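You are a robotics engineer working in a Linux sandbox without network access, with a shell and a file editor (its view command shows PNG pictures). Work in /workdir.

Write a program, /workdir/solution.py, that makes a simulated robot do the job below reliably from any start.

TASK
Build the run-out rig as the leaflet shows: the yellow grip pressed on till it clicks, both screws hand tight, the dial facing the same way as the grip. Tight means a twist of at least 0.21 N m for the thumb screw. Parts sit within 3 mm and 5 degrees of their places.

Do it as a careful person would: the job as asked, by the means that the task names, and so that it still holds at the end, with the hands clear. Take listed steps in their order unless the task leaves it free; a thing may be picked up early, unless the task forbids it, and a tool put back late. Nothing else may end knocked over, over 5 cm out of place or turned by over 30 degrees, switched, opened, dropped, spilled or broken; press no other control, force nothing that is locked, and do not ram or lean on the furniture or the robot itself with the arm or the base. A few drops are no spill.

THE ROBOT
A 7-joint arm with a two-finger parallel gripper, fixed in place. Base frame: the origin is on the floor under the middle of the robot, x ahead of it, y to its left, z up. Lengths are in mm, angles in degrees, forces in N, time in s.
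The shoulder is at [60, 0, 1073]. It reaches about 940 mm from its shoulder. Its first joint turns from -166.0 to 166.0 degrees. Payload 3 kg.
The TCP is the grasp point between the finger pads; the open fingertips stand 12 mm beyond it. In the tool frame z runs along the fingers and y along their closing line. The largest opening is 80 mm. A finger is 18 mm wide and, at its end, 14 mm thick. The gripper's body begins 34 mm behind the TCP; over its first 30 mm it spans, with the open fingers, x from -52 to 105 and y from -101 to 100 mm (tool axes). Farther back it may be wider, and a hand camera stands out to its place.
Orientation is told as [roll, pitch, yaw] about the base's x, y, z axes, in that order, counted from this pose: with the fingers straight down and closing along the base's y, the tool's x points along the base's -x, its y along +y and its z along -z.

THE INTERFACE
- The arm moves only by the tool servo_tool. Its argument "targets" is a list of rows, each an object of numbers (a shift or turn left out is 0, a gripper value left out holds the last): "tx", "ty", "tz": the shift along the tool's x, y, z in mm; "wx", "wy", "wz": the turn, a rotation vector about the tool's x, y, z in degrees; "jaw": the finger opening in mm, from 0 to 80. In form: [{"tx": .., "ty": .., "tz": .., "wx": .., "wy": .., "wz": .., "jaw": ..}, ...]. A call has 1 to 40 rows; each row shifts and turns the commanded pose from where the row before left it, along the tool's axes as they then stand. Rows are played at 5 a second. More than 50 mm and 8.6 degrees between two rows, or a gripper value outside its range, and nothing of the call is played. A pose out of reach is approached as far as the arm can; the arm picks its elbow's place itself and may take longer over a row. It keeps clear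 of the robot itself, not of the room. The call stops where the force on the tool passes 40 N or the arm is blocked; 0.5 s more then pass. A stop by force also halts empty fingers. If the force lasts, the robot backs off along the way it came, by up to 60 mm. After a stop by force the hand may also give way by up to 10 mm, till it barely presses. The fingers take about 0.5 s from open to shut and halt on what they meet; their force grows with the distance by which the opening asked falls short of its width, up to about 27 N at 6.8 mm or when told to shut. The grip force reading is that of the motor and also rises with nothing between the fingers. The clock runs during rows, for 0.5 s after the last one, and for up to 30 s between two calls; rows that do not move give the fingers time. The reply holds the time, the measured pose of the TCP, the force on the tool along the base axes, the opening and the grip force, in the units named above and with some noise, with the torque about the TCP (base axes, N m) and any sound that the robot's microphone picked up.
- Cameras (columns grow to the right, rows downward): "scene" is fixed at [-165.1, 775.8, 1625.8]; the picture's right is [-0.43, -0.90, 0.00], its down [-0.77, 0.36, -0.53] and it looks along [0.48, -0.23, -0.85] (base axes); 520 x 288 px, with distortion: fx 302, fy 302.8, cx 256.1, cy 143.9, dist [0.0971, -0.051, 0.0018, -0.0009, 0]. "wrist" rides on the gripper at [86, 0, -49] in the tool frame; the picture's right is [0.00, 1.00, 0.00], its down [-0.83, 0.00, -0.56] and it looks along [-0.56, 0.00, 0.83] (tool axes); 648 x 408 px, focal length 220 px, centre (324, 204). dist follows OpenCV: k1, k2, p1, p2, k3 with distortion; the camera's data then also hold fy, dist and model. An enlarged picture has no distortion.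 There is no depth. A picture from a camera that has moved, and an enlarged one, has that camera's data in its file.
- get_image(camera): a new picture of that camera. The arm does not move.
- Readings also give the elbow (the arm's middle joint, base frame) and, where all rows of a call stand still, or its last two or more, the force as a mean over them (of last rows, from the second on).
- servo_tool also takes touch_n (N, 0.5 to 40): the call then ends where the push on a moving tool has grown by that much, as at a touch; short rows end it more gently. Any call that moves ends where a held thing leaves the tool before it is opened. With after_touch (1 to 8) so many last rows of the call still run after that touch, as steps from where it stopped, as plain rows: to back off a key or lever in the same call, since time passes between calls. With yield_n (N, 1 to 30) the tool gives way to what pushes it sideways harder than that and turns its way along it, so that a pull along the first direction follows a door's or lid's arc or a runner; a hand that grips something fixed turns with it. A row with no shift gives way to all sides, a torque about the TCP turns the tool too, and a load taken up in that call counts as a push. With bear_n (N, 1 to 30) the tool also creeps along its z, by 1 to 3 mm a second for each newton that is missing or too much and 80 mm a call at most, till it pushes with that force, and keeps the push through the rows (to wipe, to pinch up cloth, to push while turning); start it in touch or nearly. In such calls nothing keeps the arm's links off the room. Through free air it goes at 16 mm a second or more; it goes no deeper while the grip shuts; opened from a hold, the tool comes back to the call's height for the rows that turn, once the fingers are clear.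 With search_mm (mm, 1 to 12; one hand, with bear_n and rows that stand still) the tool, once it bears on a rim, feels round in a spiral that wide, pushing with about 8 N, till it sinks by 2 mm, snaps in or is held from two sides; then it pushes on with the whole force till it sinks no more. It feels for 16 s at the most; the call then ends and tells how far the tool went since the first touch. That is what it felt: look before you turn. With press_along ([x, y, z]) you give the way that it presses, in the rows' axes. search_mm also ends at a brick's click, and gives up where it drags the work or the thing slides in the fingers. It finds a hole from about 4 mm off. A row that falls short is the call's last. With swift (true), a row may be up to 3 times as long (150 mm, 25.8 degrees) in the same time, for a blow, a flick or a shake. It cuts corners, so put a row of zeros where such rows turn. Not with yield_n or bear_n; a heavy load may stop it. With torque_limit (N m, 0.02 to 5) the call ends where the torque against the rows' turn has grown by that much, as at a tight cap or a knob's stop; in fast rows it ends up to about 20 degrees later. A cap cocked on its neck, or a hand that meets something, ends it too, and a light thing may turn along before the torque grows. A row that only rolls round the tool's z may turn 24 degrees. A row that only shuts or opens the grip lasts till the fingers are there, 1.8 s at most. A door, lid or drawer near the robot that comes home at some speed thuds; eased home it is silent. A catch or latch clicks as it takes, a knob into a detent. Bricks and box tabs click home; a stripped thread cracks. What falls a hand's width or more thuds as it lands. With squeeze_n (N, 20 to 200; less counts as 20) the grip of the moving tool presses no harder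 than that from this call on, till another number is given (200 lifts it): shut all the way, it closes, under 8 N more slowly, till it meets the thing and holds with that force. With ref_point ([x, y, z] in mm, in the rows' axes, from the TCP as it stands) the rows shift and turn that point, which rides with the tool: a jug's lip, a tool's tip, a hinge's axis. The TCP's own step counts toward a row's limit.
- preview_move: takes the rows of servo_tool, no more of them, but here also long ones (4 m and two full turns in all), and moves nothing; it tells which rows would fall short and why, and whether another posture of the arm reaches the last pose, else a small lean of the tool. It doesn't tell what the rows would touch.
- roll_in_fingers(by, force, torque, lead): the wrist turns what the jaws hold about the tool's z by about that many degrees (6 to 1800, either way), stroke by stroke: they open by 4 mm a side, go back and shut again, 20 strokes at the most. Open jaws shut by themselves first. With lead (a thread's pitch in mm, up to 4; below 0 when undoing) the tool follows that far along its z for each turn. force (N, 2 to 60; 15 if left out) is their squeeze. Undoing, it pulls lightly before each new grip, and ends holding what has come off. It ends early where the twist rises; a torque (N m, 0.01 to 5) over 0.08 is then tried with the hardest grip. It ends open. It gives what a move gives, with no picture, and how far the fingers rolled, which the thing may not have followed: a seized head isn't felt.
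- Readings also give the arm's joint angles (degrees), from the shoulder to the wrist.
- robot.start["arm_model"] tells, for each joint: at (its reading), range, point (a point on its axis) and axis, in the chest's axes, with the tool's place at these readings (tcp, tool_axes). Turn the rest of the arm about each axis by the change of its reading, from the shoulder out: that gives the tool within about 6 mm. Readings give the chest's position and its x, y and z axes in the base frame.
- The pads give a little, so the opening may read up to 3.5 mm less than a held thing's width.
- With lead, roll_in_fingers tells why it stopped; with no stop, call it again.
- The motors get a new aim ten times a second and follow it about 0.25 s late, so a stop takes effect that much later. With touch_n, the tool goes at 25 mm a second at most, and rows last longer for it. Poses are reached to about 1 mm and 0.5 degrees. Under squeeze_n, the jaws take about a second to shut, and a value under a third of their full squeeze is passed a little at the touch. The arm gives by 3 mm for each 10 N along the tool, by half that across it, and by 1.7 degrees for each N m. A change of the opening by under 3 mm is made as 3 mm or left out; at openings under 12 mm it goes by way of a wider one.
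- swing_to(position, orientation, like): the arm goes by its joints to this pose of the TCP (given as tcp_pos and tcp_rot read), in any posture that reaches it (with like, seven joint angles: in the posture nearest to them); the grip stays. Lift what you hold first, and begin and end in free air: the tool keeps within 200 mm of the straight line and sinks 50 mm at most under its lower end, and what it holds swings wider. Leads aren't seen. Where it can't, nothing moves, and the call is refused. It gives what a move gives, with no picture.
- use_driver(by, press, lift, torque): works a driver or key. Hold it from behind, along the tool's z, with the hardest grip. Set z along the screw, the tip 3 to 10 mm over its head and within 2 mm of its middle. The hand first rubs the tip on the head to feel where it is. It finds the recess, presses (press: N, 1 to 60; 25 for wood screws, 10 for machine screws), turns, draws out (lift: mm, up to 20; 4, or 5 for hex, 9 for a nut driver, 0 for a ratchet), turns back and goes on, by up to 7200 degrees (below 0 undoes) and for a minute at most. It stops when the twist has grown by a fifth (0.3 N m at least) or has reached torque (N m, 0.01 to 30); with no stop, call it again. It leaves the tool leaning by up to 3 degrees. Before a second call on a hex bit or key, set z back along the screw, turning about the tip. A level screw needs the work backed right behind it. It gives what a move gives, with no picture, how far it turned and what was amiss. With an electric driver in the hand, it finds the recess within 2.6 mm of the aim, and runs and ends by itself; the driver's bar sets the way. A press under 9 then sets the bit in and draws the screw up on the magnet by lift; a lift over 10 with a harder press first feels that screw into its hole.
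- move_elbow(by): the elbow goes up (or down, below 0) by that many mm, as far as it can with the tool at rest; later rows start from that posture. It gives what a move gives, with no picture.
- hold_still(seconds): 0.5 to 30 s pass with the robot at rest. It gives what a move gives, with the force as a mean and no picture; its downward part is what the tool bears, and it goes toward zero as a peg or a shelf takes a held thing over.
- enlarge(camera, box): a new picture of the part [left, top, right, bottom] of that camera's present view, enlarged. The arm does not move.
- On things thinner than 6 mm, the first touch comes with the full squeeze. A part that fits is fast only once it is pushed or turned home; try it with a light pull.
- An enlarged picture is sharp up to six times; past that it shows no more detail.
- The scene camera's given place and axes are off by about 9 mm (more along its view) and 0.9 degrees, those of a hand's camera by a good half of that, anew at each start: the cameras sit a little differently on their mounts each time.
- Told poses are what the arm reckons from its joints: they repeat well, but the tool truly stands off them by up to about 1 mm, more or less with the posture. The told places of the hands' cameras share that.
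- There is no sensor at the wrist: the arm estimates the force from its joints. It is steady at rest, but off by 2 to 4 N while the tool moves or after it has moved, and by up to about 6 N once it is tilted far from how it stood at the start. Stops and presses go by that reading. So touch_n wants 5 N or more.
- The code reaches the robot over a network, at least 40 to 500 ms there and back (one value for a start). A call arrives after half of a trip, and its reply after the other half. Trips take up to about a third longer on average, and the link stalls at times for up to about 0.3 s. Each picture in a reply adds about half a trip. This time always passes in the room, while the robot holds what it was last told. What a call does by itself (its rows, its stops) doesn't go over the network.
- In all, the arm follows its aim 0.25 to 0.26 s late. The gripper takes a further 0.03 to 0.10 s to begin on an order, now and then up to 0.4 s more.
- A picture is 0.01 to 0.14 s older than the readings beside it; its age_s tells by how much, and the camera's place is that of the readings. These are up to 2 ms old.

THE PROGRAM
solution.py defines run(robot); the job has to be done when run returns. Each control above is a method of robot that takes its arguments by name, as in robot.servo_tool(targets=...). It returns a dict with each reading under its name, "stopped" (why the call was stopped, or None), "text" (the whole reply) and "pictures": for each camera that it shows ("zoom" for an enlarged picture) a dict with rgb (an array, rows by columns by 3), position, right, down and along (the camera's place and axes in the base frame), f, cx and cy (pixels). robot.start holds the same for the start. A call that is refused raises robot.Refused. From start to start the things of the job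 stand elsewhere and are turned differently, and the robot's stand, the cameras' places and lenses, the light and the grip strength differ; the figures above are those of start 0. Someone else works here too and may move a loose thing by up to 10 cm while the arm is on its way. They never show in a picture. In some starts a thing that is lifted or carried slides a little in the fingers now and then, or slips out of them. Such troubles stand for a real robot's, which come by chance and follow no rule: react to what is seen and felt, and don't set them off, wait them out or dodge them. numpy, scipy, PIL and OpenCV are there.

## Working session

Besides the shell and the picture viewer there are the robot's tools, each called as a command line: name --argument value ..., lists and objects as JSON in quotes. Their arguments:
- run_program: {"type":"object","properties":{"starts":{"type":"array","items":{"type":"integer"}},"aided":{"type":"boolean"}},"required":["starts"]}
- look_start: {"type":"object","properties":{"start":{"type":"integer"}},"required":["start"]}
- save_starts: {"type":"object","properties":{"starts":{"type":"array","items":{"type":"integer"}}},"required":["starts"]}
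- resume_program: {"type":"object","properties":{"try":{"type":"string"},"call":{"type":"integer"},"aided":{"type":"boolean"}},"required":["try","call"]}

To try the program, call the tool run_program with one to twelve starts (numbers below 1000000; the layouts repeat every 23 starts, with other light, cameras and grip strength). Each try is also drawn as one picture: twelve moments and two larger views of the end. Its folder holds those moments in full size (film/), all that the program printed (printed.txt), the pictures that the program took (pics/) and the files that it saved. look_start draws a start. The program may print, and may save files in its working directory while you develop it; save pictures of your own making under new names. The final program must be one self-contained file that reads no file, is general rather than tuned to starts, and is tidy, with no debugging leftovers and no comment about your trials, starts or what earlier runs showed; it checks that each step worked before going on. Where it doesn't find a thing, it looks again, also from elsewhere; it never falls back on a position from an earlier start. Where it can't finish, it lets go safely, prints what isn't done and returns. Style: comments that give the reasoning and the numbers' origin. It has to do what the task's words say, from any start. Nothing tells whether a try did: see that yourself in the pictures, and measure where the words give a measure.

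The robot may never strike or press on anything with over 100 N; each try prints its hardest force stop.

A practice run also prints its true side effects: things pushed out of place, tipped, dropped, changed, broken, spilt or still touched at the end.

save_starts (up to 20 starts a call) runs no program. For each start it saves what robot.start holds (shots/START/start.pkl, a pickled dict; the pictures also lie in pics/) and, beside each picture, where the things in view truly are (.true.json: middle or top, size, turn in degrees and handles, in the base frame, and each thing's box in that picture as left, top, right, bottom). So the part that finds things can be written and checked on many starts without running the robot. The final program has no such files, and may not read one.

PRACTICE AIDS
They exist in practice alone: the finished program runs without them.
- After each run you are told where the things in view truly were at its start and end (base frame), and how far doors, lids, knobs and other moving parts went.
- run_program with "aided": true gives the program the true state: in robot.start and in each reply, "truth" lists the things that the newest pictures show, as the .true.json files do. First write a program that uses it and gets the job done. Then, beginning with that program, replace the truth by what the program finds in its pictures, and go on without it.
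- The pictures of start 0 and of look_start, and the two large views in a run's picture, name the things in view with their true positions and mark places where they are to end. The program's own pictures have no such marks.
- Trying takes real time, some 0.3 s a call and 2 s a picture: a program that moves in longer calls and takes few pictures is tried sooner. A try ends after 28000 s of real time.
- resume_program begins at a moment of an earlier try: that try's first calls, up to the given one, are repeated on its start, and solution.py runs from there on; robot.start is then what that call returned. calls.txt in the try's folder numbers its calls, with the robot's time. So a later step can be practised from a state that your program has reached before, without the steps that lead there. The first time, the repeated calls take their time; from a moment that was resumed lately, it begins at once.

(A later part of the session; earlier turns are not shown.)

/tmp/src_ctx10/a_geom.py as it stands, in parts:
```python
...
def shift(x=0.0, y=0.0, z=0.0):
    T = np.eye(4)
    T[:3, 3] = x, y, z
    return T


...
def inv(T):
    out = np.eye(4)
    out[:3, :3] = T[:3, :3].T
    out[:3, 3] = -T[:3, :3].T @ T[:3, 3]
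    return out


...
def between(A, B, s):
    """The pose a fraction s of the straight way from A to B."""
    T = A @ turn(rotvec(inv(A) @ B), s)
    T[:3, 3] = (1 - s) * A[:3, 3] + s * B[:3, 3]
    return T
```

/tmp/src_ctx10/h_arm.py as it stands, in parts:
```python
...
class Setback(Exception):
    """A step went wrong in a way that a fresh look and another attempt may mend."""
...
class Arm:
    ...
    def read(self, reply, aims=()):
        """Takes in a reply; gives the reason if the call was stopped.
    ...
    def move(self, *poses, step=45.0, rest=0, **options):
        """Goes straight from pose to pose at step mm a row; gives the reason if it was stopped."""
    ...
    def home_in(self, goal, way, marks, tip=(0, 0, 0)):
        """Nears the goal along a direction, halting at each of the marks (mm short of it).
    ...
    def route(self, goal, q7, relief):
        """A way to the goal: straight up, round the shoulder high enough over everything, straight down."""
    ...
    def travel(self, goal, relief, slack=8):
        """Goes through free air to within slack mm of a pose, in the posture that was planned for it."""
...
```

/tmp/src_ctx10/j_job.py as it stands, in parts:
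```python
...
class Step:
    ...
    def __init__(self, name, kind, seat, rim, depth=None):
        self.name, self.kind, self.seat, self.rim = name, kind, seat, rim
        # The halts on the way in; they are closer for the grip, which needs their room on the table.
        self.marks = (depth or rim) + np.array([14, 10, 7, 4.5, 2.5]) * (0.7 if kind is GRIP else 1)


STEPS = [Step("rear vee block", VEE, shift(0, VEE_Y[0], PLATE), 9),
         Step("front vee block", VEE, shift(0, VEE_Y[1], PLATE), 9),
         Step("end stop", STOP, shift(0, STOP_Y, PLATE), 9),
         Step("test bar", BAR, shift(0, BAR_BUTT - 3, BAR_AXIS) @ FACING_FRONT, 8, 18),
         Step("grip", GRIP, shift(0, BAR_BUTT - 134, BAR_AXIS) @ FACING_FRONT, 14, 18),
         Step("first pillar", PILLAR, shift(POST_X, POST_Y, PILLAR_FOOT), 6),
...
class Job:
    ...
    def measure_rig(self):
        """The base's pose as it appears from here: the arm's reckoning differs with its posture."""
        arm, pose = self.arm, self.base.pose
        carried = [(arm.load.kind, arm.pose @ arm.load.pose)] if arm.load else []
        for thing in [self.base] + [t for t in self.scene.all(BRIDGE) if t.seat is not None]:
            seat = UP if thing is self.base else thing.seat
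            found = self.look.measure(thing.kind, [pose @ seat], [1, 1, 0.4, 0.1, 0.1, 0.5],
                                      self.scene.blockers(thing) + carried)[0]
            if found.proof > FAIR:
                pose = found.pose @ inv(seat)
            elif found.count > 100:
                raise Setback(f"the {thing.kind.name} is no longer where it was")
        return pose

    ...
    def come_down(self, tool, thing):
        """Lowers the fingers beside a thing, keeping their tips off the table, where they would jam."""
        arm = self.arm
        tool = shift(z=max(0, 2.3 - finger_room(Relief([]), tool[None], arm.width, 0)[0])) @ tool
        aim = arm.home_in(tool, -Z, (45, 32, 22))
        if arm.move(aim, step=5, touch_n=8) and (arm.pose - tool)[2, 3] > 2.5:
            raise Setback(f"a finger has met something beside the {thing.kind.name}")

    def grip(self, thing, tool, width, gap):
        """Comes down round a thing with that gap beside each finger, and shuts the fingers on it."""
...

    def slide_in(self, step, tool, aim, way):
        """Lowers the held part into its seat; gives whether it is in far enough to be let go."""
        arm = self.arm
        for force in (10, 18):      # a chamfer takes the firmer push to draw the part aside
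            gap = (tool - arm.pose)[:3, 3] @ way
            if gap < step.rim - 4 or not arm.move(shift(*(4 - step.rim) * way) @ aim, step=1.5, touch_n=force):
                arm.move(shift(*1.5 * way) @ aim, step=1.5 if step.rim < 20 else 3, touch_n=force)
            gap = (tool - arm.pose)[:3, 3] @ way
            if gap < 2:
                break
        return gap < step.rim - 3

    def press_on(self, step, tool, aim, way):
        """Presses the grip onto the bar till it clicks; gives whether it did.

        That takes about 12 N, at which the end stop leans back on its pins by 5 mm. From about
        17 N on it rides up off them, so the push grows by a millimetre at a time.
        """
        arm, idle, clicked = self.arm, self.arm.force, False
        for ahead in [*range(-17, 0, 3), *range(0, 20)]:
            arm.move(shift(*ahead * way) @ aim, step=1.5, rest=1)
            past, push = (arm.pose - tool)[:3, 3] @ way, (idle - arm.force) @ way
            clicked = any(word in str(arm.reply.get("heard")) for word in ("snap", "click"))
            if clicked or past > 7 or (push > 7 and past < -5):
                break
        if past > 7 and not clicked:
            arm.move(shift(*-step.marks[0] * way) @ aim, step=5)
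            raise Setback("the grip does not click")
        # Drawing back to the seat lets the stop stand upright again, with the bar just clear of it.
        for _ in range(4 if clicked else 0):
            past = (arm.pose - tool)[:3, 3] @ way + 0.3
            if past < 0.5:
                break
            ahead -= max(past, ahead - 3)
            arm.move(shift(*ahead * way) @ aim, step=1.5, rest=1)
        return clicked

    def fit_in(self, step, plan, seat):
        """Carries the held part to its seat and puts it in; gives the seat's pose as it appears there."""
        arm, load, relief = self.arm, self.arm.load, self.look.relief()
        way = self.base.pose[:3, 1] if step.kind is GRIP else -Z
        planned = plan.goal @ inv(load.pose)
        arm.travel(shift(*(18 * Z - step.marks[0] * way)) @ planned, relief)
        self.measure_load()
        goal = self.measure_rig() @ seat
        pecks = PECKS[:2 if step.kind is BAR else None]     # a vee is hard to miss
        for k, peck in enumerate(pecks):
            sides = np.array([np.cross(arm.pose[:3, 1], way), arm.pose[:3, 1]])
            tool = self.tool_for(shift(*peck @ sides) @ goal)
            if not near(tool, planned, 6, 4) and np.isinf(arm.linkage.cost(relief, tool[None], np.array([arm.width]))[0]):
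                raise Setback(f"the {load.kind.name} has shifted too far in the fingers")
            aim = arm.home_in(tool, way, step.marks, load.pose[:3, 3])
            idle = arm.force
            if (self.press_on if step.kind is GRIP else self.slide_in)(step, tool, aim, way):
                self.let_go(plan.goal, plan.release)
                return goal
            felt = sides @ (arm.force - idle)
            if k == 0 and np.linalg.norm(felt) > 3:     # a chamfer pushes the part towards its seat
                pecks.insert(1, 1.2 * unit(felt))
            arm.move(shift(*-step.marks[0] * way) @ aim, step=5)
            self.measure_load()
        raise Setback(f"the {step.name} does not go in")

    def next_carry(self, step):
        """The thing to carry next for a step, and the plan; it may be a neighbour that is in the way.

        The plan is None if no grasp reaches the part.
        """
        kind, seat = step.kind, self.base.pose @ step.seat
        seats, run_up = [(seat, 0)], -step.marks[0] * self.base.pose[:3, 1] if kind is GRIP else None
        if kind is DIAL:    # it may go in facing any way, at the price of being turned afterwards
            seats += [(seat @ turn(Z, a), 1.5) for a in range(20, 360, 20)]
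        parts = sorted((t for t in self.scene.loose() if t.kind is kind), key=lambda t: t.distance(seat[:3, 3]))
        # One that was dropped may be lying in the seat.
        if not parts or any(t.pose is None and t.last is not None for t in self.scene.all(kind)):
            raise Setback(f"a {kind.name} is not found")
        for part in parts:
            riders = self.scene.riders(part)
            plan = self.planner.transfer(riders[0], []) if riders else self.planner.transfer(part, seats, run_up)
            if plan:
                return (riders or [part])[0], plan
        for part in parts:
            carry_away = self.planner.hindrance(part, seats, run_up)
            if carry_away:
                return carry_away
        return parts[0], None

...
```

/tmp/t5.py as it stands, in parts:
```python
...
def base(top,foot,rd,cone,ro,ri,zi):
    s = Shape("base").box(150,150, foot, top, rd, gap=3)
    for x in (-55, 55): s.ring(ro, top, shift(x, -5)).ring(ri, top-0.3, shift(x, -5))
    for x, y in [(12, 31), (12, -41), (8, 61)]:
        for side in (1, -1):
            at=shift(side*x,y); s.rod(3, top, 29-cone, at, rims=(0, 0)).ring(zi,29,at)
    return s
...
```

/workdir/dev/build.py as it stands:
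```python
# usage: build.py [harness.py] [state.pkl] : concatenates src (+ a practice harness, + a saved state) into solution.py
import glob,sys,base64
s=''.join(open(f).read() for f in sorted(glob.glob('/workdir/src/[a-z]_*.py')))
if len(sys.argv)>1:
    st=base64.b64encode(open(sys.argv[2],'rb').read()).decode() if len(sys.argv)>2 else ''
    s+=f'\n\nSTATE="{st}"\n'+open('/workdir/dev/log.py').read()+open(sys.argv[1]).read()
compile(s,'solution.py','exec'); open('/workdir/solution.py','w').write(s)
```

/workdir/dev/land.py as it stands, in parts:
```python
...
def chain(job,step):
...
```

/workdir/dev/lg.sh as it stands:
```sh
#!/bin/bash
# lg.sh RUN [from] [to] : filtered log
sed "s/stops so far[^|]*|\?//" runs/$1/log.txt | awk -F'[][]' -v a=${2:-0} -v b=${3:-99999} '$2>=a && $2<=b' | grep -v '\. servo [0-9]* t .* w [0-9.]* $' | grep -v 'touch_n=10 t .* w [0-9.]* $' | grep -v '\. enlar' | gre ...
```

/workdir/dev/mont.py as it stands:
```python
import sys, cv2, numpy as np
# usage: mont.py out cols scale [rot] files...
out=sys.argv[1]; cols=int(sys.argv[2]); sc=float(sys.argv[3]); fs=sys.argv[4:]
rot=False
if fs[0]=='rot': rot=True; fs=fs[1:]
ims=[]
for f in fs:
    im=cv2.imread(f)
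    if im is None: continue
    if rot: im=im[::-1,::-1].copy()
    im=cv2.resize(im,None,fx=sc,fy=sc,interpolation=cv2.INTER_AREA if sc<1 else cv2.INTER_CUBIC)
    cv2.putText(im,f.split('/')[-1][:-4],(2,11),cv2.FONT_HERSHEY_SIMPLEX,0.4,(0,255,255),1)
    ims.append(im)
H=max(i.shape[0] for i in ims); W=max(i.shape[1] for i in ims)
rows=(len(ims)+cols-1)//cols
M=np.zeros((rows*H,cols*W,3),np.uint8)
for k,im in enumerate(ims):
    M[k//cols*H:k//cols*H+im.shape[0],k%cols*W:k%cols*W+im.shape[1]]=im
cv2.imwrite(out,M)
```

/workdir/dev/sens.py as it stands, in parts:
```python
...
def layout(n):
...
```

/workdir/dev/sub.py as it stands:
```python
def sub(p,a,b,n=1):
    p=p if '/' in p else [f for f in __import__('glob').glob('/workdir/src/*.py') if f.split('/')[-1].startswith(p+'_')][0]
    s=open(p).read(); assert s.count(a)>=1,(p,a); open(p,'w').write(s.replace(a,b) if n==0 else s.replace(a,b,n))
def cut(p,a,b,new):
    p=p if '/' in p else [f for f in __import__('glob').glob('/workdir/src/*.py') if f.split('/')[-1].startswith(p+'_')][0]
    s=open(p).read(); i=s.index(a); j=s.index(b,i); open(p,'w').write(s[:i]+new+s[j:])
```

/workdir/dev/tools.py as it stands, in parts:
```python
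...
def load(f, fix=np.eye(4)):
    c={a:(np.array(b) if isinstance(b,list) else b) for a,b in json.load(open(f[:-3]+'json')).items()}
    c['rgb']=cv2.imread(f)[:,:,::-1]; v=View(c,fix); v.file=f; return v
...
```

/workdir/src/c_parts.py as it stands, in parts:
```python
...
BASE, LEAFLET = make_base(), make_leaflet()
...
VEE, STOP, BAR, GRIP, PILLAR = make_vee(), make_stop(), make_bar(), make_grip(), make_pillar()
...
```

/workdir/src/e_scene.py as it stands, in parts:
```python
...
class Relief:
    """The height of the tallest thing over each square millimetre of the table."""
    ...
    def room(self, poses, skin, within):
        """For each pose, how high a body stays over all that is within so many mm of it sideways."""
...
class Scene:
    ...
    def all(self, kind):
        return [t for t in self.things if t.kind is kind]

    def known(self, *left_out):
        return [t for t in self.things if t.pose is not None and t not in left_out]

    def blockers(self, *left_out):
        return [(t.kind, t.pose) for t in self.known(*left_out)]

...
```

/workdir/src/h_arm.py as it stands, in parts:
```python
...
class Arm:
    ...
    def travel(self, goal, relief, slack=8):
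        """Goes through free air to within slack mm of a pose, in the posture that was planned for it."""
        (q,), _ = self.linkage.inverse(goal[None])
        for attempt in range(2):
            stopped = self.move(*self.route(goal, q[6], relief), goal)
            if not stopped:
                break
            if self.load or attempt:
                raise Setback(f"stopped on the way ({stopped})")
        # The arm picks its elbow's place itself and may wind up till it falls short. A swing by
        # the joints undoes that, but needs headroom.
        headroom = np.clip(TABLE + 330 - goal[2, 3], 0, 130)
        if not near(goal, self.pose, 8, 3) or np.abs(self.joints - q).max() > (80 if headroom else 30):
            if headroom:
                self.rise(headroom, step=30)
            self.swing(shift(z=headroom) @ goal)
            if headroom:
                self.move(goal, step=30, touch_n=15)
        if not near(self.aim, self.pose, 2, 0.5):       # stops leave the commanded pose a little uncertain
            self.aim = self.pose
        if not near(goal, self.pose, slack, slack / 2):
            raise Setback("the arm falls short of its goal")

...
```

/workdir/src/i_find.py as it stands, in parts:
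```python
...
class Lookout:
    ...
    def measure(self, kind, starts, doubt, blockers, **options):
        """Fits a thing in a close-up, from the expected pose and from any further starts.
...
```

```bash
cd /workdir; dev/lg.sh 032_start56 275 352 | cut -c1-190 | head -60; python3 dev/mont.py pics/m.png 2 1 runs/032_start56/o28[5-9].jpg runs/032_start56/o29[0-2].jpg
```

```text
[275] measure bridge pf 0.82 n 267 col 0.72 [-0.4 -0.1 -0.2 -0.2 -0.2 -0. ]
[275] SAVED t10 real 904
[275] ===== fitting the first screw
[275] next_carry first screw thumb screw cost 3.6 final True w 28 rel 46.0 tilts 19 63 goal [480.5 502.1 754.2]
[278] confirm thumb screw merit 1.16 pf 0.51 n 262 [-0.4 0.5 0. ] [1. 0.2 0.1]
[282] home_in miss [ 0. 0. -0.4] q [ 9. 47. 22. 95. -13. 59. 24.]
[283] . servo 5 touch_n=8 t 567.0 p [590.3, 307.0, 758.3] F [-0.5, -1.9, 1.0] w 45.5 
[284] grip w 27.1 of 28 gap 9.0 [-0.2 -0.2 -0.2 -0.2 -0.2 -0.2]
[288] . swing 0 t 580.9 p [482.2, 499.6, 1065.6] F [-1.4, -2.3, 2.0] w 27.1 
[289] . servo 5 touch_n=15 t 586.9 p [482.7, 499.3, 935.0] F [-2.6, -0.7, 1.0] w 27.1 
[290] measure held thumb screw pf 0.74 n 228 col 0.89 [ 0.2 0.2 -0.5 -0.2 -0.3 0.3]
[291] measure base pf 0.00 n 0 col 0.00 [ 0. -0. 0. 0. 0. 0.]
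[292] measure bridge pf 0.18 n 157 col 0.67 [-0.9 -0.4 0. 0. -0. -0.1]
[292] SETBACK the bridge is no longer where it was
[295] measure held thumb screw pf 0.57 n 227 col 0.87 [ 0.3 -0. -0.2 -0. -0.5 0. ]
[297] measure held thumb screw pf 0.23 n 106 col 0.89 [0.4 0. 1. 0. 1.3 0.1]
[298] . servo 7 touch_n=8 t 600.5 p [567.0, 292.8, 765.2] F [-0.4, -1.9, -0.1] w 27.1 
[299] . servo 7 touch_n=6 t 602.6 p [567.7, 293.3, 758.2] F [1.3, -1.0, 2.6] w 27.1 
[304] measure base pf 0.87 n 240 col 0.69 [-0.1 0.1 0.1 -0. -0. 0. ]
[305] measure bridge pf 0.75 n 349 col 0.83 [-0.6 -0.1 0. -0. -0. -0.2]
[306] measure bridge pf 0.80 n 349 col 0.80 [-0.2 -0.5 -0. -2.7 0.1 0.1]
[308] . swing 0 t 617.8 p [-1.1, 444.7, 1100.0] F [-0.3, -1.0, 0.9] w 79.9 
[313] . swing 0 t 627.2 p [477.3, 167.2, 1099.7] F [-1.4, -2.1, 1.8] w 79.9 
[324] ===== fitting the first screw
[324] next_carry first screw thumb screw cost 1.9 final True w 28 rel 46.0 tilts 28 54 goal [480.5 502.1 754.2]
[327] confirm thumb screw merit 1.07 pf 0.45 n 247 [ 0.8 -0.8 0. ] [0.9 0.3 0.1]
[329] confirm thumb screw merit 1.16 pf 0.61 n 249 [ 0.7 -0.9 -0. ] [0.9 0.3 0.1]
[334] home_in miss [-0.5 0.2 0.8] q [ 41. 47. -15. 92. 15. 71. -0.]
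[335] . servo 5 touch_n=8 t 677.7 p [566.6, 291.8, 755.6] F [-2.6, -2.5, 1.5] w 45.9 
[336] grip w 27.1 of 28 gap 9.0 [ 0.5 -0.1 -0.7 0.2 -0. -0.1]
[339] measure held thumb screw pf 0.76 n 229 col 0.87 [ 0.4 0.2 -0.5 -0.3 -0.4 0.4]
[340] measure base pf 0.00 n 0 col 0.00 [ 0. -0. 0. 0. 0. 0.]
[341] measure bridge pf 0.73 n 252 col 0.79 [-0.8 2.5 -0.7 -0. -0. -0.2]
[346] home_in miss [ 0.6 -0.8 0.2] q [ 18. 36. 23. 103. 51. 56. -125.]
[348] slide_in True gap -0.7 [-1.2 0.1 -0.7]
[352] measure thumb screw pf 0.58 n 143 col 0.80 [ 0.6 -0.2 -1. 1. 0.6 -0. ]
[352] SAVED t11 real 1101
[352] ===== fitting the second screw
[352] next_carry second screw thumb screw cost 1.7 final True w 28 rel 46.0 tilts 37 45 goal [567.3 569.7 754.2][ WARN:0@0.007] global loadsave.cpp:275 findDecoder imread_('runs/032_start56/o28[5-9].jpg'): can't open/read file: check file path/integrity
```

View /workdir/pics/m.png

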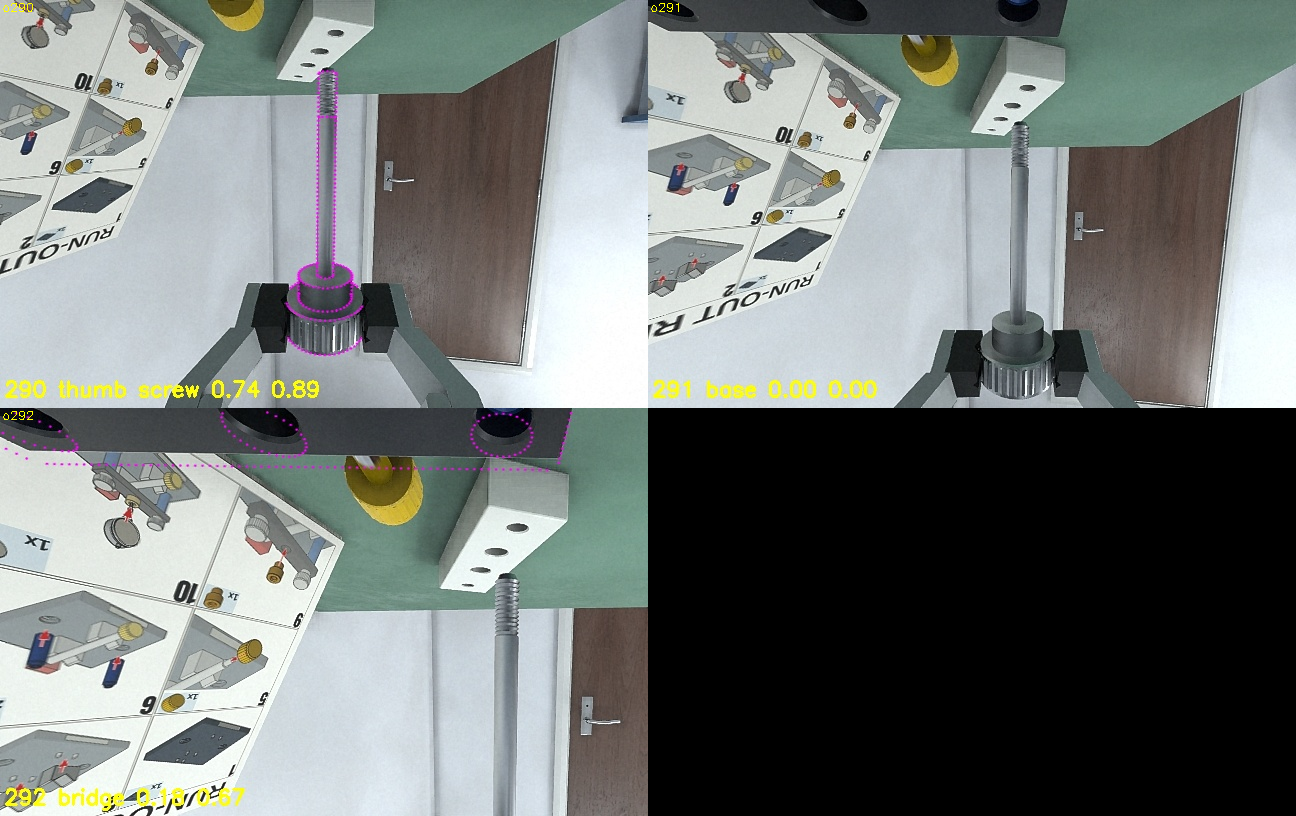

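```bash
cd /workdir; python3 - <<'E'
exec(open('dev/sub.py').read())
sub('j','''        self.name, self.kind, self.seat, self.rim = name, kind, seat, rim
        # The halts on the way in; they are closer for the grip, which needs their room on the table.
        self.marks = (depth or rim) + np.array([14, 10, 7, 4.5, 2.5]) * (0.7 if kind is GRIP else 1)
''','''        self.name, self.kind, self.seat, self.rim, self.depth = name, kind, seat, rim, depth or rim
''')
sub('j','''    def slide_in(self, step, tool, aim, way):''','''    def marks(self, step):
        """The halts on a part's way in, in mm short of its seat."""
        spacing = 1
        if step.kind is GRIP:       # its way takes room on the table, of which the leaflet may leave little
            leaflet = Relief(t for t in self.scene.known() if t.kind is LEAFLET)
            spacing = 0.7 if leaflet.room((self.base.pose @ shift(y=-45) @ step.seat)[None], GRIP.hull, 0)[0] > 0 else 0.3
        return step.depth + spacing * np.array([14, 10, 7, 4.5, 2.5])

    def slide_in(self, step, tool, aim, way):''')
sub('j','''            arm.move(shift(*-step.marks[0] * way) @ aim, step=5)
            raise Setback("the grip does not click")''','''            arm.move(shift(*-self.marks(step)[0] * way) @ aim, step=5)
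            raise Setback("the grip does not click")''')
sub('j','''        planned = plan.goal @ inv(load.pose)
        arm.travel(shift(*(18 * Z - step.marks[0] * way)) @ planned, relief)''','''        planned, marks = plan.goal @ inv(load.pose), self.marks(step)
        arm.travel(shift(*(18 * Z - marks[0] * way)) @ planned, relief)''')
sub('j','arm.home_in(tool, way, step.marks, load.pose[:3, 3])','arm.home_in(tool, way, marks, load.pose[:3, 3])')
sub('j','arm.move(shift(*-step.marks[0] * way) @ aim, step=5)','arm.move(shift(*-marks[0] * way) @ aim, step=5)')
sub('j','-step.marks[0] * self.base.pose[:3, 1]','-self.marks(step)[0] * self.base.pose[:3, 1]')
sub('j','''            found = self.look.measure(thing.kind, [pose @ seat], [1, 1, 0.4, 0.1, 0.1, 0.5],
                                      self.scene.blockers(thing) + carried)[0]
''','''            starts = [pose @ shift(x, y) @ seat for x, y in ((0, 0), (3, 0), (-3, 0), (0, 3), (0, -3))]
            found = self.look.measure(thing.kind, starts, [1, 1, 0.4, 0.1, 0.1, 0.5], self.scene.blockers(thing) + carried)[0]
''')
sub('h','''            stopped = self.move(*self.route(goal, q[6], relief), goal)
''','''            # A load goes at a careful 125 mm/s, for what is lost on the way flies on as fast as the hand.
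            stopped = self.move(*self.route(goal, q[6], relief), goal, step=25 if self.load else 45)
''')
E
grep -n 'marks' src/j_job.py | cut -c1-150; cat > /tmp/m19.py <<'E'
exec(open('/workdir/dev/sens.py').read())
for n in range(22):
    job=layout(n); print(n,job.marks(STEPS[4])[0],end=' | ')
job=layout(19); sc=job.scene; B=sc.base.pose; P=job.planner
for step in STEPS[:4]:
    th=[t for t in sc.all(step.kind) if t.seat is None][0]; th.pose=B@step.seat; th.seat=step.seat
step=STEPS[4]; grip=sc.all(GRIP)[0]; L=sc.all(LEAFLET)[0]; L0=L.pose; g0=grip.pose
for d in range(-2,10,2):
    L.pose=shift(*B[:3,1]*d)@L0; grip.pose=g0; print(d,chain(job,step))
E
OMP_NUM_THREADS=1 python3 /tmp/m19.py
```

```text
241:    def marks(self, step):
275:            arm.move(shift(*-self.marks(step)[0] * way) @ aim, step=5)
290:        planned, marks = plan.goal @ inv(load.pose), self.marks(step)
291:        arm.travel(shift(*(18 * Z - marks[0] * way)) @ planned, relief)
300:            aim = arm.home_in(tool, way, marks, load.pose[:3, 3])
308:            arm.move(shift(*-marks[0] * way) @ aim, step=5)
318:        seats, run_up = [(seat, 0)], -self.marks(step)[0] * self.base.pose[:3, 1] if kind is GRIP else None
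0 27.799999999999997 | 1 27.799999999999997 | 2 27.799999999999997 | 3 27.799999999999997 | 4 27.799999999999997 | 5 27.799999999999997 | 6 27.799999999999997 | 7 27.799999999999997 | 8 27.799999999999997 | 9 27.799999999999997 | 10 27.799999999999997 | 11 27.799999999999997 | 12 27.799999999999997 | 13 27.799999999999997 | 14 27.799999999999997 | 15 27.799999999999997 | 16 27.799999999999997 | 17 27.799999999999997 | 18 27.799999999999997 | 19 22.2 | 20 27.799999999999997 | 21 27.799999999999997 | -2 (True, ' 27>63(9.9) 27>27(2.3)')
0 (True, ' 27>63(9.9) 27>27(2.3)')
2 (True, ' 27>63(10.0) 27>27(2.4)')
4 (True, ' 27>63(11.8) 36>36(4.3)')
6 (True, ' 27>63(13.0) 36>36(5.5)')
8 (False, ' NONE')
```

```bash
cd /workdir; python3 dev/build.py dev/h5.py; export OMP_NUM_THREADS=1; (setsid nohup python3 dev/land.py 1000 1150 > /tmp/l1.txt 2>&1 &); (setsid nohup python3 dev/land.py 1150 1300 > /tmp/l2.txt 2>&1 &)
```

```text
(no output)
```

run_program --starts '[75,83,69,76]'

```text
start 75: the program ran to its end; ended at 1120 s after 508 calls; force stops 0; side effects: none; picture: runs/033_start75/film.png
truly, at the start (base frame, mm): rig base middle [395.0, 460.0, 754.0], turned -135.0 degrees; vee block middle [218.0, 534.0, 756.0], turned 147.0 degrees; vee block middle [42.0, 541.0, 756.0], turned -16.0 degrees; end stop middle [246.0, 399.0, 759.0], turned -61.0 degrees; test bar middle [275.0, 740.0, 818.0], turned -55.0 degrees; bridge pillar middle [511.0, 518.0, 769.0], turned -117.0 degrees; bridge pillar middle [564.0, 477.0, 769.0], turned 124.0 degrees; gauge bridge middle [534.0, 103.0, 746.0], turned 95.0 degrees; brass bush middle [159.0, 596.0, 751.0], turned -133.0 degrees; dial gauge middle [674.0, 231.0, 750.0], turned -48.0 degrees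; turning grip middle [414.0, 278.0, 749.0], turned 120.0 degrees; thumb screw middle [528.0, 336.0, 749.0], turned 180.0 degrees; thumb screw middle [354.0, 189.0, 749.0], turned 138.0 degrees; dial block middle [531.0, 280.0, 761.0], turned -39.0 degrees
truly, at the end (base frame, mm): rig base middle [395.0, 459.0, 754.0], turned -135.0 degrees; vee block middle [417.0, 438.0, 776.0], turned -135.0 degrees; vee block middle [367.0, 488.0, 776.0], turned -135.0 degrees; end stop middle [438.0, 416.0, 779.0], turned 45.0 degrees; test bar middle [380.0, 475.0, 786.0], turned 45.0 degrees; bridge pillar middle [353.0, 424.0, 783.0], turned 2.0 degrees; bridge pillar middle [431.0, 502.0, 783.0], turned -65.0 degrees; gauge bridge middle [392.0, 463.0, 812.0], turned -135.0 degrees; brass bush middle [392.0, 463.0, 818.0], turned -8.0 degrees; dial gauge middle [392.0, 463.0, 846.0], turned -136.0 degrees; turning grip middle [331.0, 524.0, 786.0], turned -135.0 degrees; thumb screw middle [431.0, 502.0, 793.0], turned 152.0 degrees; thumb screw middle [353.0, 424.0, 793.0], turned -148.0 degrees; pillar block middle [318.0, 678.0, 755.0], turned -54.0 degrees; leaflet middle [566.0, 680.0, 873.0], turned -43.0 degrees; dial block middle [531.0, 280.0, 761.0], turned -39.0 degrees
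Setback in fitting the grip: the grip has slipped out of the fingers.
The rig is built.

start 83: the program ran to its end; ended at 1505 s after 629 calls; force stops 0; side effects: none; picture: runs/033_start83/film.png
truly, at the start (base frame, mm): rig base middle [573.0, 415.0, 754.0], turned 44.0 degrees; vee block middle [186.0, 446.0, 756.0], turned -148.0 degrees; vee block middle [445.0, 486.0, 756.0], turned 113.0 degrees; end stop middle [105.0, 520.0, 759.0], turned 105.0 degrees; test bar middle [380.0, 656.0, 818.0], turned -42.0 degrees; bridge pillar middle [478.0, 267.0, 769.0], turned 40.0 degrees; bridge pillar middle [249.0, 649.0, 769.0], turned -33.0 degrees; gauge bridge middle [519.0, 239.0, 746.0], turned -163.0 degrees; brass bush middle [170.0, 614.0, 751.0], turned -165.0 degrees; dial gauge middle [772.0, 339.0, 750.0], turned 86.0 degrees; turning grip middle [82.0, 610.0, 749.0], turned 56.0 degrees; thumb screw middle [837.0, 181.0, 749.0], turned 70.0 degrees; thumb screw middle [669.0, 178.0, 749.0], turned -56.0 degrees; dial block middle [717.0, 283.0, 761.0], turned -43.0 degrees
truly, at the end (base frame, mm): rig base middle [573.0, 415.0, 754.0], turned 44.0 degrees; vee block middle [601.0, 385.0, 776.0], turned 44.0 degrees; vee block middle [551.0, 437.0, 776.0], turned 44.0 degrees; end stop middle [531.0, 459.0, 779.0], turned 44.0 degrees; test bar middle [587.0, 400.0, 786.0], turned -136.0 degrees; bridge pillar middle [616.0, 449.0, 783.0], turned -33.0 degrees; bridge pillar middle [537.0, 373.0, 783.0], turned 57.0 degrees; gauge bridge middle [576.0, 411.0, 812.0], turned 43.0 degrees; brass bush middle [577.0, 411.0, 818.0], turned 55.0 degrees; dial gauge middle [577.0, 411.0, 846.0], turned 44.0 degrees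; turning grip middle [635.0, 349.0, 786.0], turned 44.0 degrees; thumb screw middle [537.0, 373.0, 793.0], turned 90.0 degrees; thumb screw middle [616.0, 449.0, 793.0], turned -147.0 degrees; dial block middle [694.0, 244.0, 761.0], turned -18.0 degrees; leaflet middle [781.0, 576.0, 873.0], turned -41.0 degrees
Setback in fitting the end stop: the end stop has slipped out of the fingers.
Setback in fitting the first screw: the thumb screw has slipped out of the fingers.
Setback in fitting the dial: the dial has slipped out of the fingers.
The rig is built.

start 69: the program ran to its end; ended at 1017 s after 464 calls; force stops 1, the hardest at 40 N; side effects: none; picture: runs/033_start69/film.png
truly, at the start (base frame, mm): rig base middle [479.0, 578.0, 754.0], turned 156.0 degrees; vee block middle [236.0, 809.0, 756.0], turned -143.0 degrees; vee block middle [299.0, 545.0, 756.0], turned -167.0 degrees; end stop middle [69.0, 725.0, 759.0], turned -34.0 degrees; test bar middle [286.0, 875.0, 818.0], turned -46.0 degrees; bridge pillar middle [135.0, 517.0, 769.0], turned -151.0 degrees; bridge pillar middle [285.0, 465.0, 769.0], turned 123.0 degrees; gauge bridge middle [552.0, 294.0, 746.0], turned 136.0 degrees; brass bush middle [307.0, 429.0, 751.0], turned -70.0 degrees; dial gauge middle [416.0, 367.0, 750.0], turned 80.0 degrees; turning grip middle [343.0, 688.0, 749.0], turned 160.0 degrees; thumb screw middle [677.0, 507.0, 749.0], turned 120.0 degrees; thumb screw middle [584.0, 387.0, 749.0], turned -63.0 degrees
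truly, at the end (base frame, mm): rig base middle [479.0, 578.0, 754.0], turned 156.0 degrees; vee block middle [495.0, 616.0, 776.0], turned 156.0 degrees; vee block middle [466.0, 550.0, 776.0], turned 156.0 degrees; end stop middle [453.0, 522.0, 779.0], turned 156.0 degrees; test bar middle [487.0, 597.0, 786.0], turned -24.0 degrees; bridge pillar middle [531.0, 560.0, 783.0], turned 23.0 degrees; bridge pillar middle [430.0, 605.0, 783.0], turned -117.0 degrees; gauge bridge middle [481.0, 582.0, 812.0], turned -25.0 degrees; brass bush middle [481.0, 582.0, 818.0], turned 89.0 degrees; dial gauge middle [481.0, 582.0, 846.0], turned 155.0 degrees; turning grip middle [516.0, 660.0, 786.0], turned 156.0 degrees; thumb screw middle [531.0, 560.0, 793.0], turned 67.0 degrees; thumb screw middle [430.0, 605.0, 793.0], turned 42.0 degrees; leaflet middle [584.0, 826.0, 873.0], turned -50.0 degrees; pillar block middle [339.0, 821.0, 755.0], turned -46.0 degrees; dial block middle [637.0, 404.0, 761.0], turned -45.0 degrees
The rig is built.

start 76: the program ran to its end; ended at 1181 s after 483 calls; force stops 0; side effects: none; picture: runs/033_start76/film.png
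truly, at the start (base frame, mm): rig base middle [389.0, 421.0, 754.0], turned -70.0 degrees; vee block middle [294.0, 521.0, 756.0], turned -26.0 degrees; vee block middle [69.0, 641.0, 756.0], turned -85.0 degrees; end stop middle [351.0, 607.0, 759.0], turned 38.0 degrees; test bar middle [206.0, 751.0, 818.0], turned -35.0 degrees; bridge pillar middle [384.0, 752.0, 769.0], turned 179.0 degrees; bridge pillar middle [69.0, 778.0, 769.0], turned 173.0 degrees; gauge bridge middle [518.0, 279.0, 746.0], turned -20.0 degrees; brass bush middle [502.0, 536.0, 751.0], turned 22.0 degrees; dial gauge middle [707.0, 471.0, 750.0], turned 48.0 degrees; turning grip middle [205.0, 843.0, 749.0], turned 149.0 degrees; thumb screw middle [623.0, 339.0, 749.0], turned -45.0 degrees; thumb screw middle [428.0, 640.0, 749.0], turned 29.0 degrees; pillar block middle [268.0, 708.0, 755.0], turned -35.0 degrees
truly, at the end (base frame, mm): rig base middle [388.0, 421.0, 754.0], turned -70.0 degrees; vee block middle [417.0, 431.0, 776.0], turned 110.0 degrees; vee block middle [350.0, 406.0, 776.0], turned -70.0 degrees; end stop middle [446.0, 442.0, 779.0], turned 110.0 degrees; test bar middle [369.0, 413.0, 786.0], turned 110.0 degrees; bridge pillar middle [403.0, 368.0, 783.0], turned -26.0 degrees; bridge pillar middle [365.0, 471.0, 783.0], turned -56.0 degrees; gauge bridge middle [384.0, 420.0, 812.0], turned 110.0 degrees; brass bush middle [384.0, 420.0, 818.0], turned 116.0 degrees; dial gauge middle [384.0, 420.0, 846.0], turned -70.0 degrees; turning grip middle [304.0, 389.0, 786.0], turned -70.0 degrees; thumb screw middle [403.0, 367.0, 793.0], turned 157.0 degrees; thumb screw middle [365.0, 471.0, 793.0], turned 139.0 degrees; dial block middle [638.0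, 405.0, 761.0], turned -45.0 degrees
Setback in fitting the front vee block: the vee block has slipped out of the fingers.
The rig is built.
```

```bash
cd /workdir; grep -n 'passed\|40 N\|stopped' runs/033_start69/log.txt | grep -v TOUCH | cut -c1-330 | head; cat /tmp/l1.txt /tmp/l2.txt | awk '{print $2}' | sort | uniq -c; grep -h BAD /tmp/l1.txt /tmp/l2.txt | cut -c1-170
```

```text
437:[346]       . servo 19 touch_n=10 t 619.5 p [530.4, 555.8, 841.5] F [-0.1, -0.7, -5.1] w 27.0 stopped in row 19: the force on the tool passed its limit at 40 N (the readings are from after the stop); the commanded pose is now the measured one
459:[363]       . roll_ 0 by=900 lead=1 torque=0.22 t 753.8 p [430.6, 605.6, 832.8] F [1.7, -0.4, -0.4] w 42.3 fingers rolled: 770.0|strokes: 7|stopped: the twist at the wrist rose to the torque asked for
483:[383]       . roll_ 0 by=900 lead=1 torque=0.22 t 894.6 p [530.8, 560.2, 832.3] F [0.8, -1.3, -1.8] w 42.5 fingers rolled: 757.0|strokes: 7|stopped: the twist at the wrist rose to the torque asked for
      2 line
```

```bash
cd /workdir; cat /tmp/l1.txt | tail -5; sed -n 420,458p runs/033_start69/log.txt | sed 's/  */ /g' | cut -c1-200
```

```text
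bash: line 274: setsid: command not found
[331] . servo 1 t 587.9 p [644.9, 482.6, 760.7] F [0.6, 0.2, -1.2] w 27.0 
[331] grip w 27.0 of 28 gap 9.0 [-0.6 -0.4 -0.5 -0. 0.2 0. ] cpu 0.0
[332] . servo 6 t 589.7 p [644.6, 482.6, 805.6] F [0.1, 0.0, -3.9] w 27.0 
[333] . servo 25 t 595.4 p [530.3, 555.5, 936.3] F [-0.1, 0.5, -5.0] w 27.0 
[334] . servo 5 t 597.0 p [530.0, 554.8, 1065.6] F [0.6, 1.5, -5.2] w 27.0 
[335] . swing 0 t 601.6 p [530.6, 554.5, 1066.5] F [0.0, 0.1, -5.5] w 27.0 
[336] . servo 5 touch_n=15 t 607.4 p [530.8, 554.7, 936.3] F [0.5, 0.6, -4.8] w 27.0 
[337] measure held thumb screw pf 0.72 n 230 col 0.89 [-0.2 -0.3 0.2 -0. 0.2 0.2]
[338] measure base pf 0.00 n 0 col 0.00 [0. 0. 0. 0. 0. 0.]
[339] measure bridge pf 0.69 n 96 col 0.50 [-0.4 0.5 0.1 -0. -0. 0.2]
[340] . servo 3 touch_n=10 t 609.6 p [530.2, 555.6, 918.8] F [0.8, 0.2, -3.3] w 27.0 
[341] . servo 1 touch_n=10 t 610.4 p [530.0, 555.6, 914.0] F [0.5, 0.4, -4.6] w 27.0 
[342] . servo 1 touch_n=10 t 611.2 p [530.1, 555.5, 911.3] F [0.3, 0.4, -3.6] w 27.0 
[343] . servo 1 touch_n=10 t 612.0 p [530.2, 555.9, 909.2] F [0.9, 0.7, -4.6] w 27.0 
[344] . servo 1 touch_n=10 t 612.7 p [530.0, 555.3, 906.1] F [0.3, 0.7, -3.8] w 27.0 
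[344] home_in miss [-0.3 -0.1 -0.6] q [ 58. 35. -13. 104. 119. 38. -134.] cpu 0.0
[345] . servo 8 touch_n=10 t 614.9 p [530.0, 554.5, 895.8] F [1.6, -0.8, -4.4] w 27.0 
[346] . servo 19 touch_n=10 t 619.5 p [530.4, 555.8, 841.5] F [-0.1, -0.7, -5.1] w 27.0 stopped in row 19: the force on the tool passed its limit at 40 N (the readings are from after the stop); the co
[346] slide_in True gap 1.3 [0.6 0.5 1.3] cpu 0.0
[347] . servo 1 t 620.5 p [530.5, 555.8, 841.5] F [0.3, -0.3, -4.4] w 46.1 
[348] . servo 6 t 622.3 p [530.1, 554.8, 911.1] F [-0.1, -0.1, -3.8] w 46.1 
[349] . servo 1 t 623.3 p [530.1, 554.9, 911.2] F [-0.1, -0.1, -3.7] w 80.1 
[350] measure thumb screw pf 0.62 n 150 col 0.78 [-0.3 -0. -0.6 0.5 -0. -0. ]
[350] SAVED t12 real 1026 cpu 136
[350] ===== tightening the first screw
[351] . servo 1 t 624.6 p [530.1, 554.9, 911.2] F [-0.1, -0.2, -3.7] w 80.1 
[352] . servo 13 t 628.0 p [431.3, 605.6, 903.4] F [0.1, 0.0, -1.6] w 80.1 
[353] measure base pf 0.85 n 159 col 0.77 [-0.4 -0.2 0.1 0. -0. 0.1]
[354] measure bridge pf 0.87 n 237 col 0.85 [ 0.1 -0.2 -0.2 0. 0. -0.4]
[355] measure thumb screw pf 0.55 n 137 col 0.88 [ 0. 0.3 0.4 -0.2 -0.1 -0. ]
[356] . servo 1 t 630.0 p [431.4, 605.6, 903.4] F [0.0, 0.0, -1.8] w 44.0 
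[357] . servo 3 touch_n=10 t 631.4 p [431.7, 606.0, 883.6] F [1.3, -0.7, -1.5] w 44.0 
[358] . servo 2 touch_n=10 t 632.5 p [431.9, 605.8, 870.4] F [0.7, -0.6, -1.9] w 44.0 
[359] . servo 2 touch_n=10 t 633.5 p [431.6, 606.1, 860.2] F [-0.3, -0.9, -0.1] w 44.0 
[359] home_in miss [0.1 0.6 0.1] q [ 86. 49. -35. 86. 32. 55. -45.] cpu 0.0
[360] . servo 5 touch_n=8 t 635.1 p [431.6, 605.5, 837.8] F [0.6, -0.1, -2.2] w 44.0 
[361] . servo 1 t 636.1 p [430.8, 605.7, 837.8] F [-2.9, -1.4, -1.2] w 27.0 
[361] grip w 27.0 of 28 gap 8 [-0.1 0.7 0.3 0. -0.2 -0.1] cpu 0.0
[362] . roll_ 0 by=900 lead=1 torque=0.22 t 696.2 p [430.8, 605.1, 835.0] F [0.2, -1.5, 0.3] w 42.5 fingers rolled: 900.0|strokes: 7
```

```bash
cd /workdir; python3 - <<'E'
exec(open('dev/sub.py').read())
cut('j','''        arm = self.arm
        for force in (10, 18):      # a chamfer''','''        return gap < step.rim - 3''','''        # Slowly over the rim and onto the seat, as (mm short of it, mm a row); a long shank goes faster in between.
        arm, legs = self.arm, [(step.rim - 4, 1.5), *[(5, 3)] * (step.rim > 20), (-1.5, 1.5)]
        gap = (tool - arm.pose)[:3, 3] @ way
        for force in (10, 18):      # a chamfer takes the firmer push to draw the part aside
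            for short, pace in legs:
                if gap > short and arm.move(shift(*-short * way) @ aim, step=pace, touch_n=force):
                    break
            gap = (tool - arm.pose)[:3, 3] @ way
            if gap < 2:
                break
''')
E
cat dev/sub.py; sed -n '/def slide_in/,/def press_on/p' src/j_job.py
```

```text
def sub(p,a,b,n=1):
    p=p if '/' in p else [f for f in __import__('glob').glob('/workdir/src/*.py') if f.split('/')[-1].startswith(p+'_')][0]
    s=open(p).read(); assert s.count(a)>=1,(p,a); open(p,'w').write(s.replace(a,b) if n==0 else s.replace(a,b,n))
def cut(p,a,b,new):
    p=p if '/' in p else [f for f in __import__('glob').glob('/workdir/src/*.py') if f.split('/')[-1].startswith(p+'_')][0]
    s=open(p).read(); i=s.index(a); j=s.index(b,i); open(p,'w').write(s[:i]+new+s[j:])
    def slide_in(self, step, tool, aim, way):
        """Lowers the held part into its seat; gives whether it is in far enough to be let go."""
        # Slowly over the rim and onto the seat, as (mm short of it, mm a row); a long shank goes faster in between.
        arm, legs = self.arm, [(step.rim - 4, 1.5), *[(5, 3)] * (step.rim > 20), (-1.5, 1.5)]
        gap = (tool - arm.pose)[:3, 3] @ way
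        for force in (10, 18):      # a chamfer takes the firmer push to draw the part aside
            for short, pace in legs:
                if gap > short and arm.move(shift(*-short * way) @ aim, step=pace, touch_n=force):
                    break
            gap = (tool - arm.pose)[:3, 3] @ way
            if gap < 2:
                break
        return gap < step.rim - 3

    def press_on(self, step, tool, aim, way):
```

```bash
cd /workdir; python3 dev/build.py dev/h5.py; export OMP_NUM_THREADS=1; (nohup python3 dev/land.py 1000 1150 > /tmp/l1.txt 2>&1 &); (nohup python3 dev/land.py 1150 1300 > /tmp/l2.txt 2>&1 &); sleep 20; cat /tmp/l1.txt
```

```text
1000 ok  26 second pillar rest1 push0 z0 [(48, 'white block'), (56, 'bush')]  0>0(6.6) 27>63(3.3) 4s
1001 ok  16 bridge rest0 push0 z0 [(12, 'base'), (26, 'pillar')]  0>0(0.2) 1s
1002 BAD 10 grip rest1 push4 z21 [(1, 'base'), (5, 'test bar')]  NONE 5s
```

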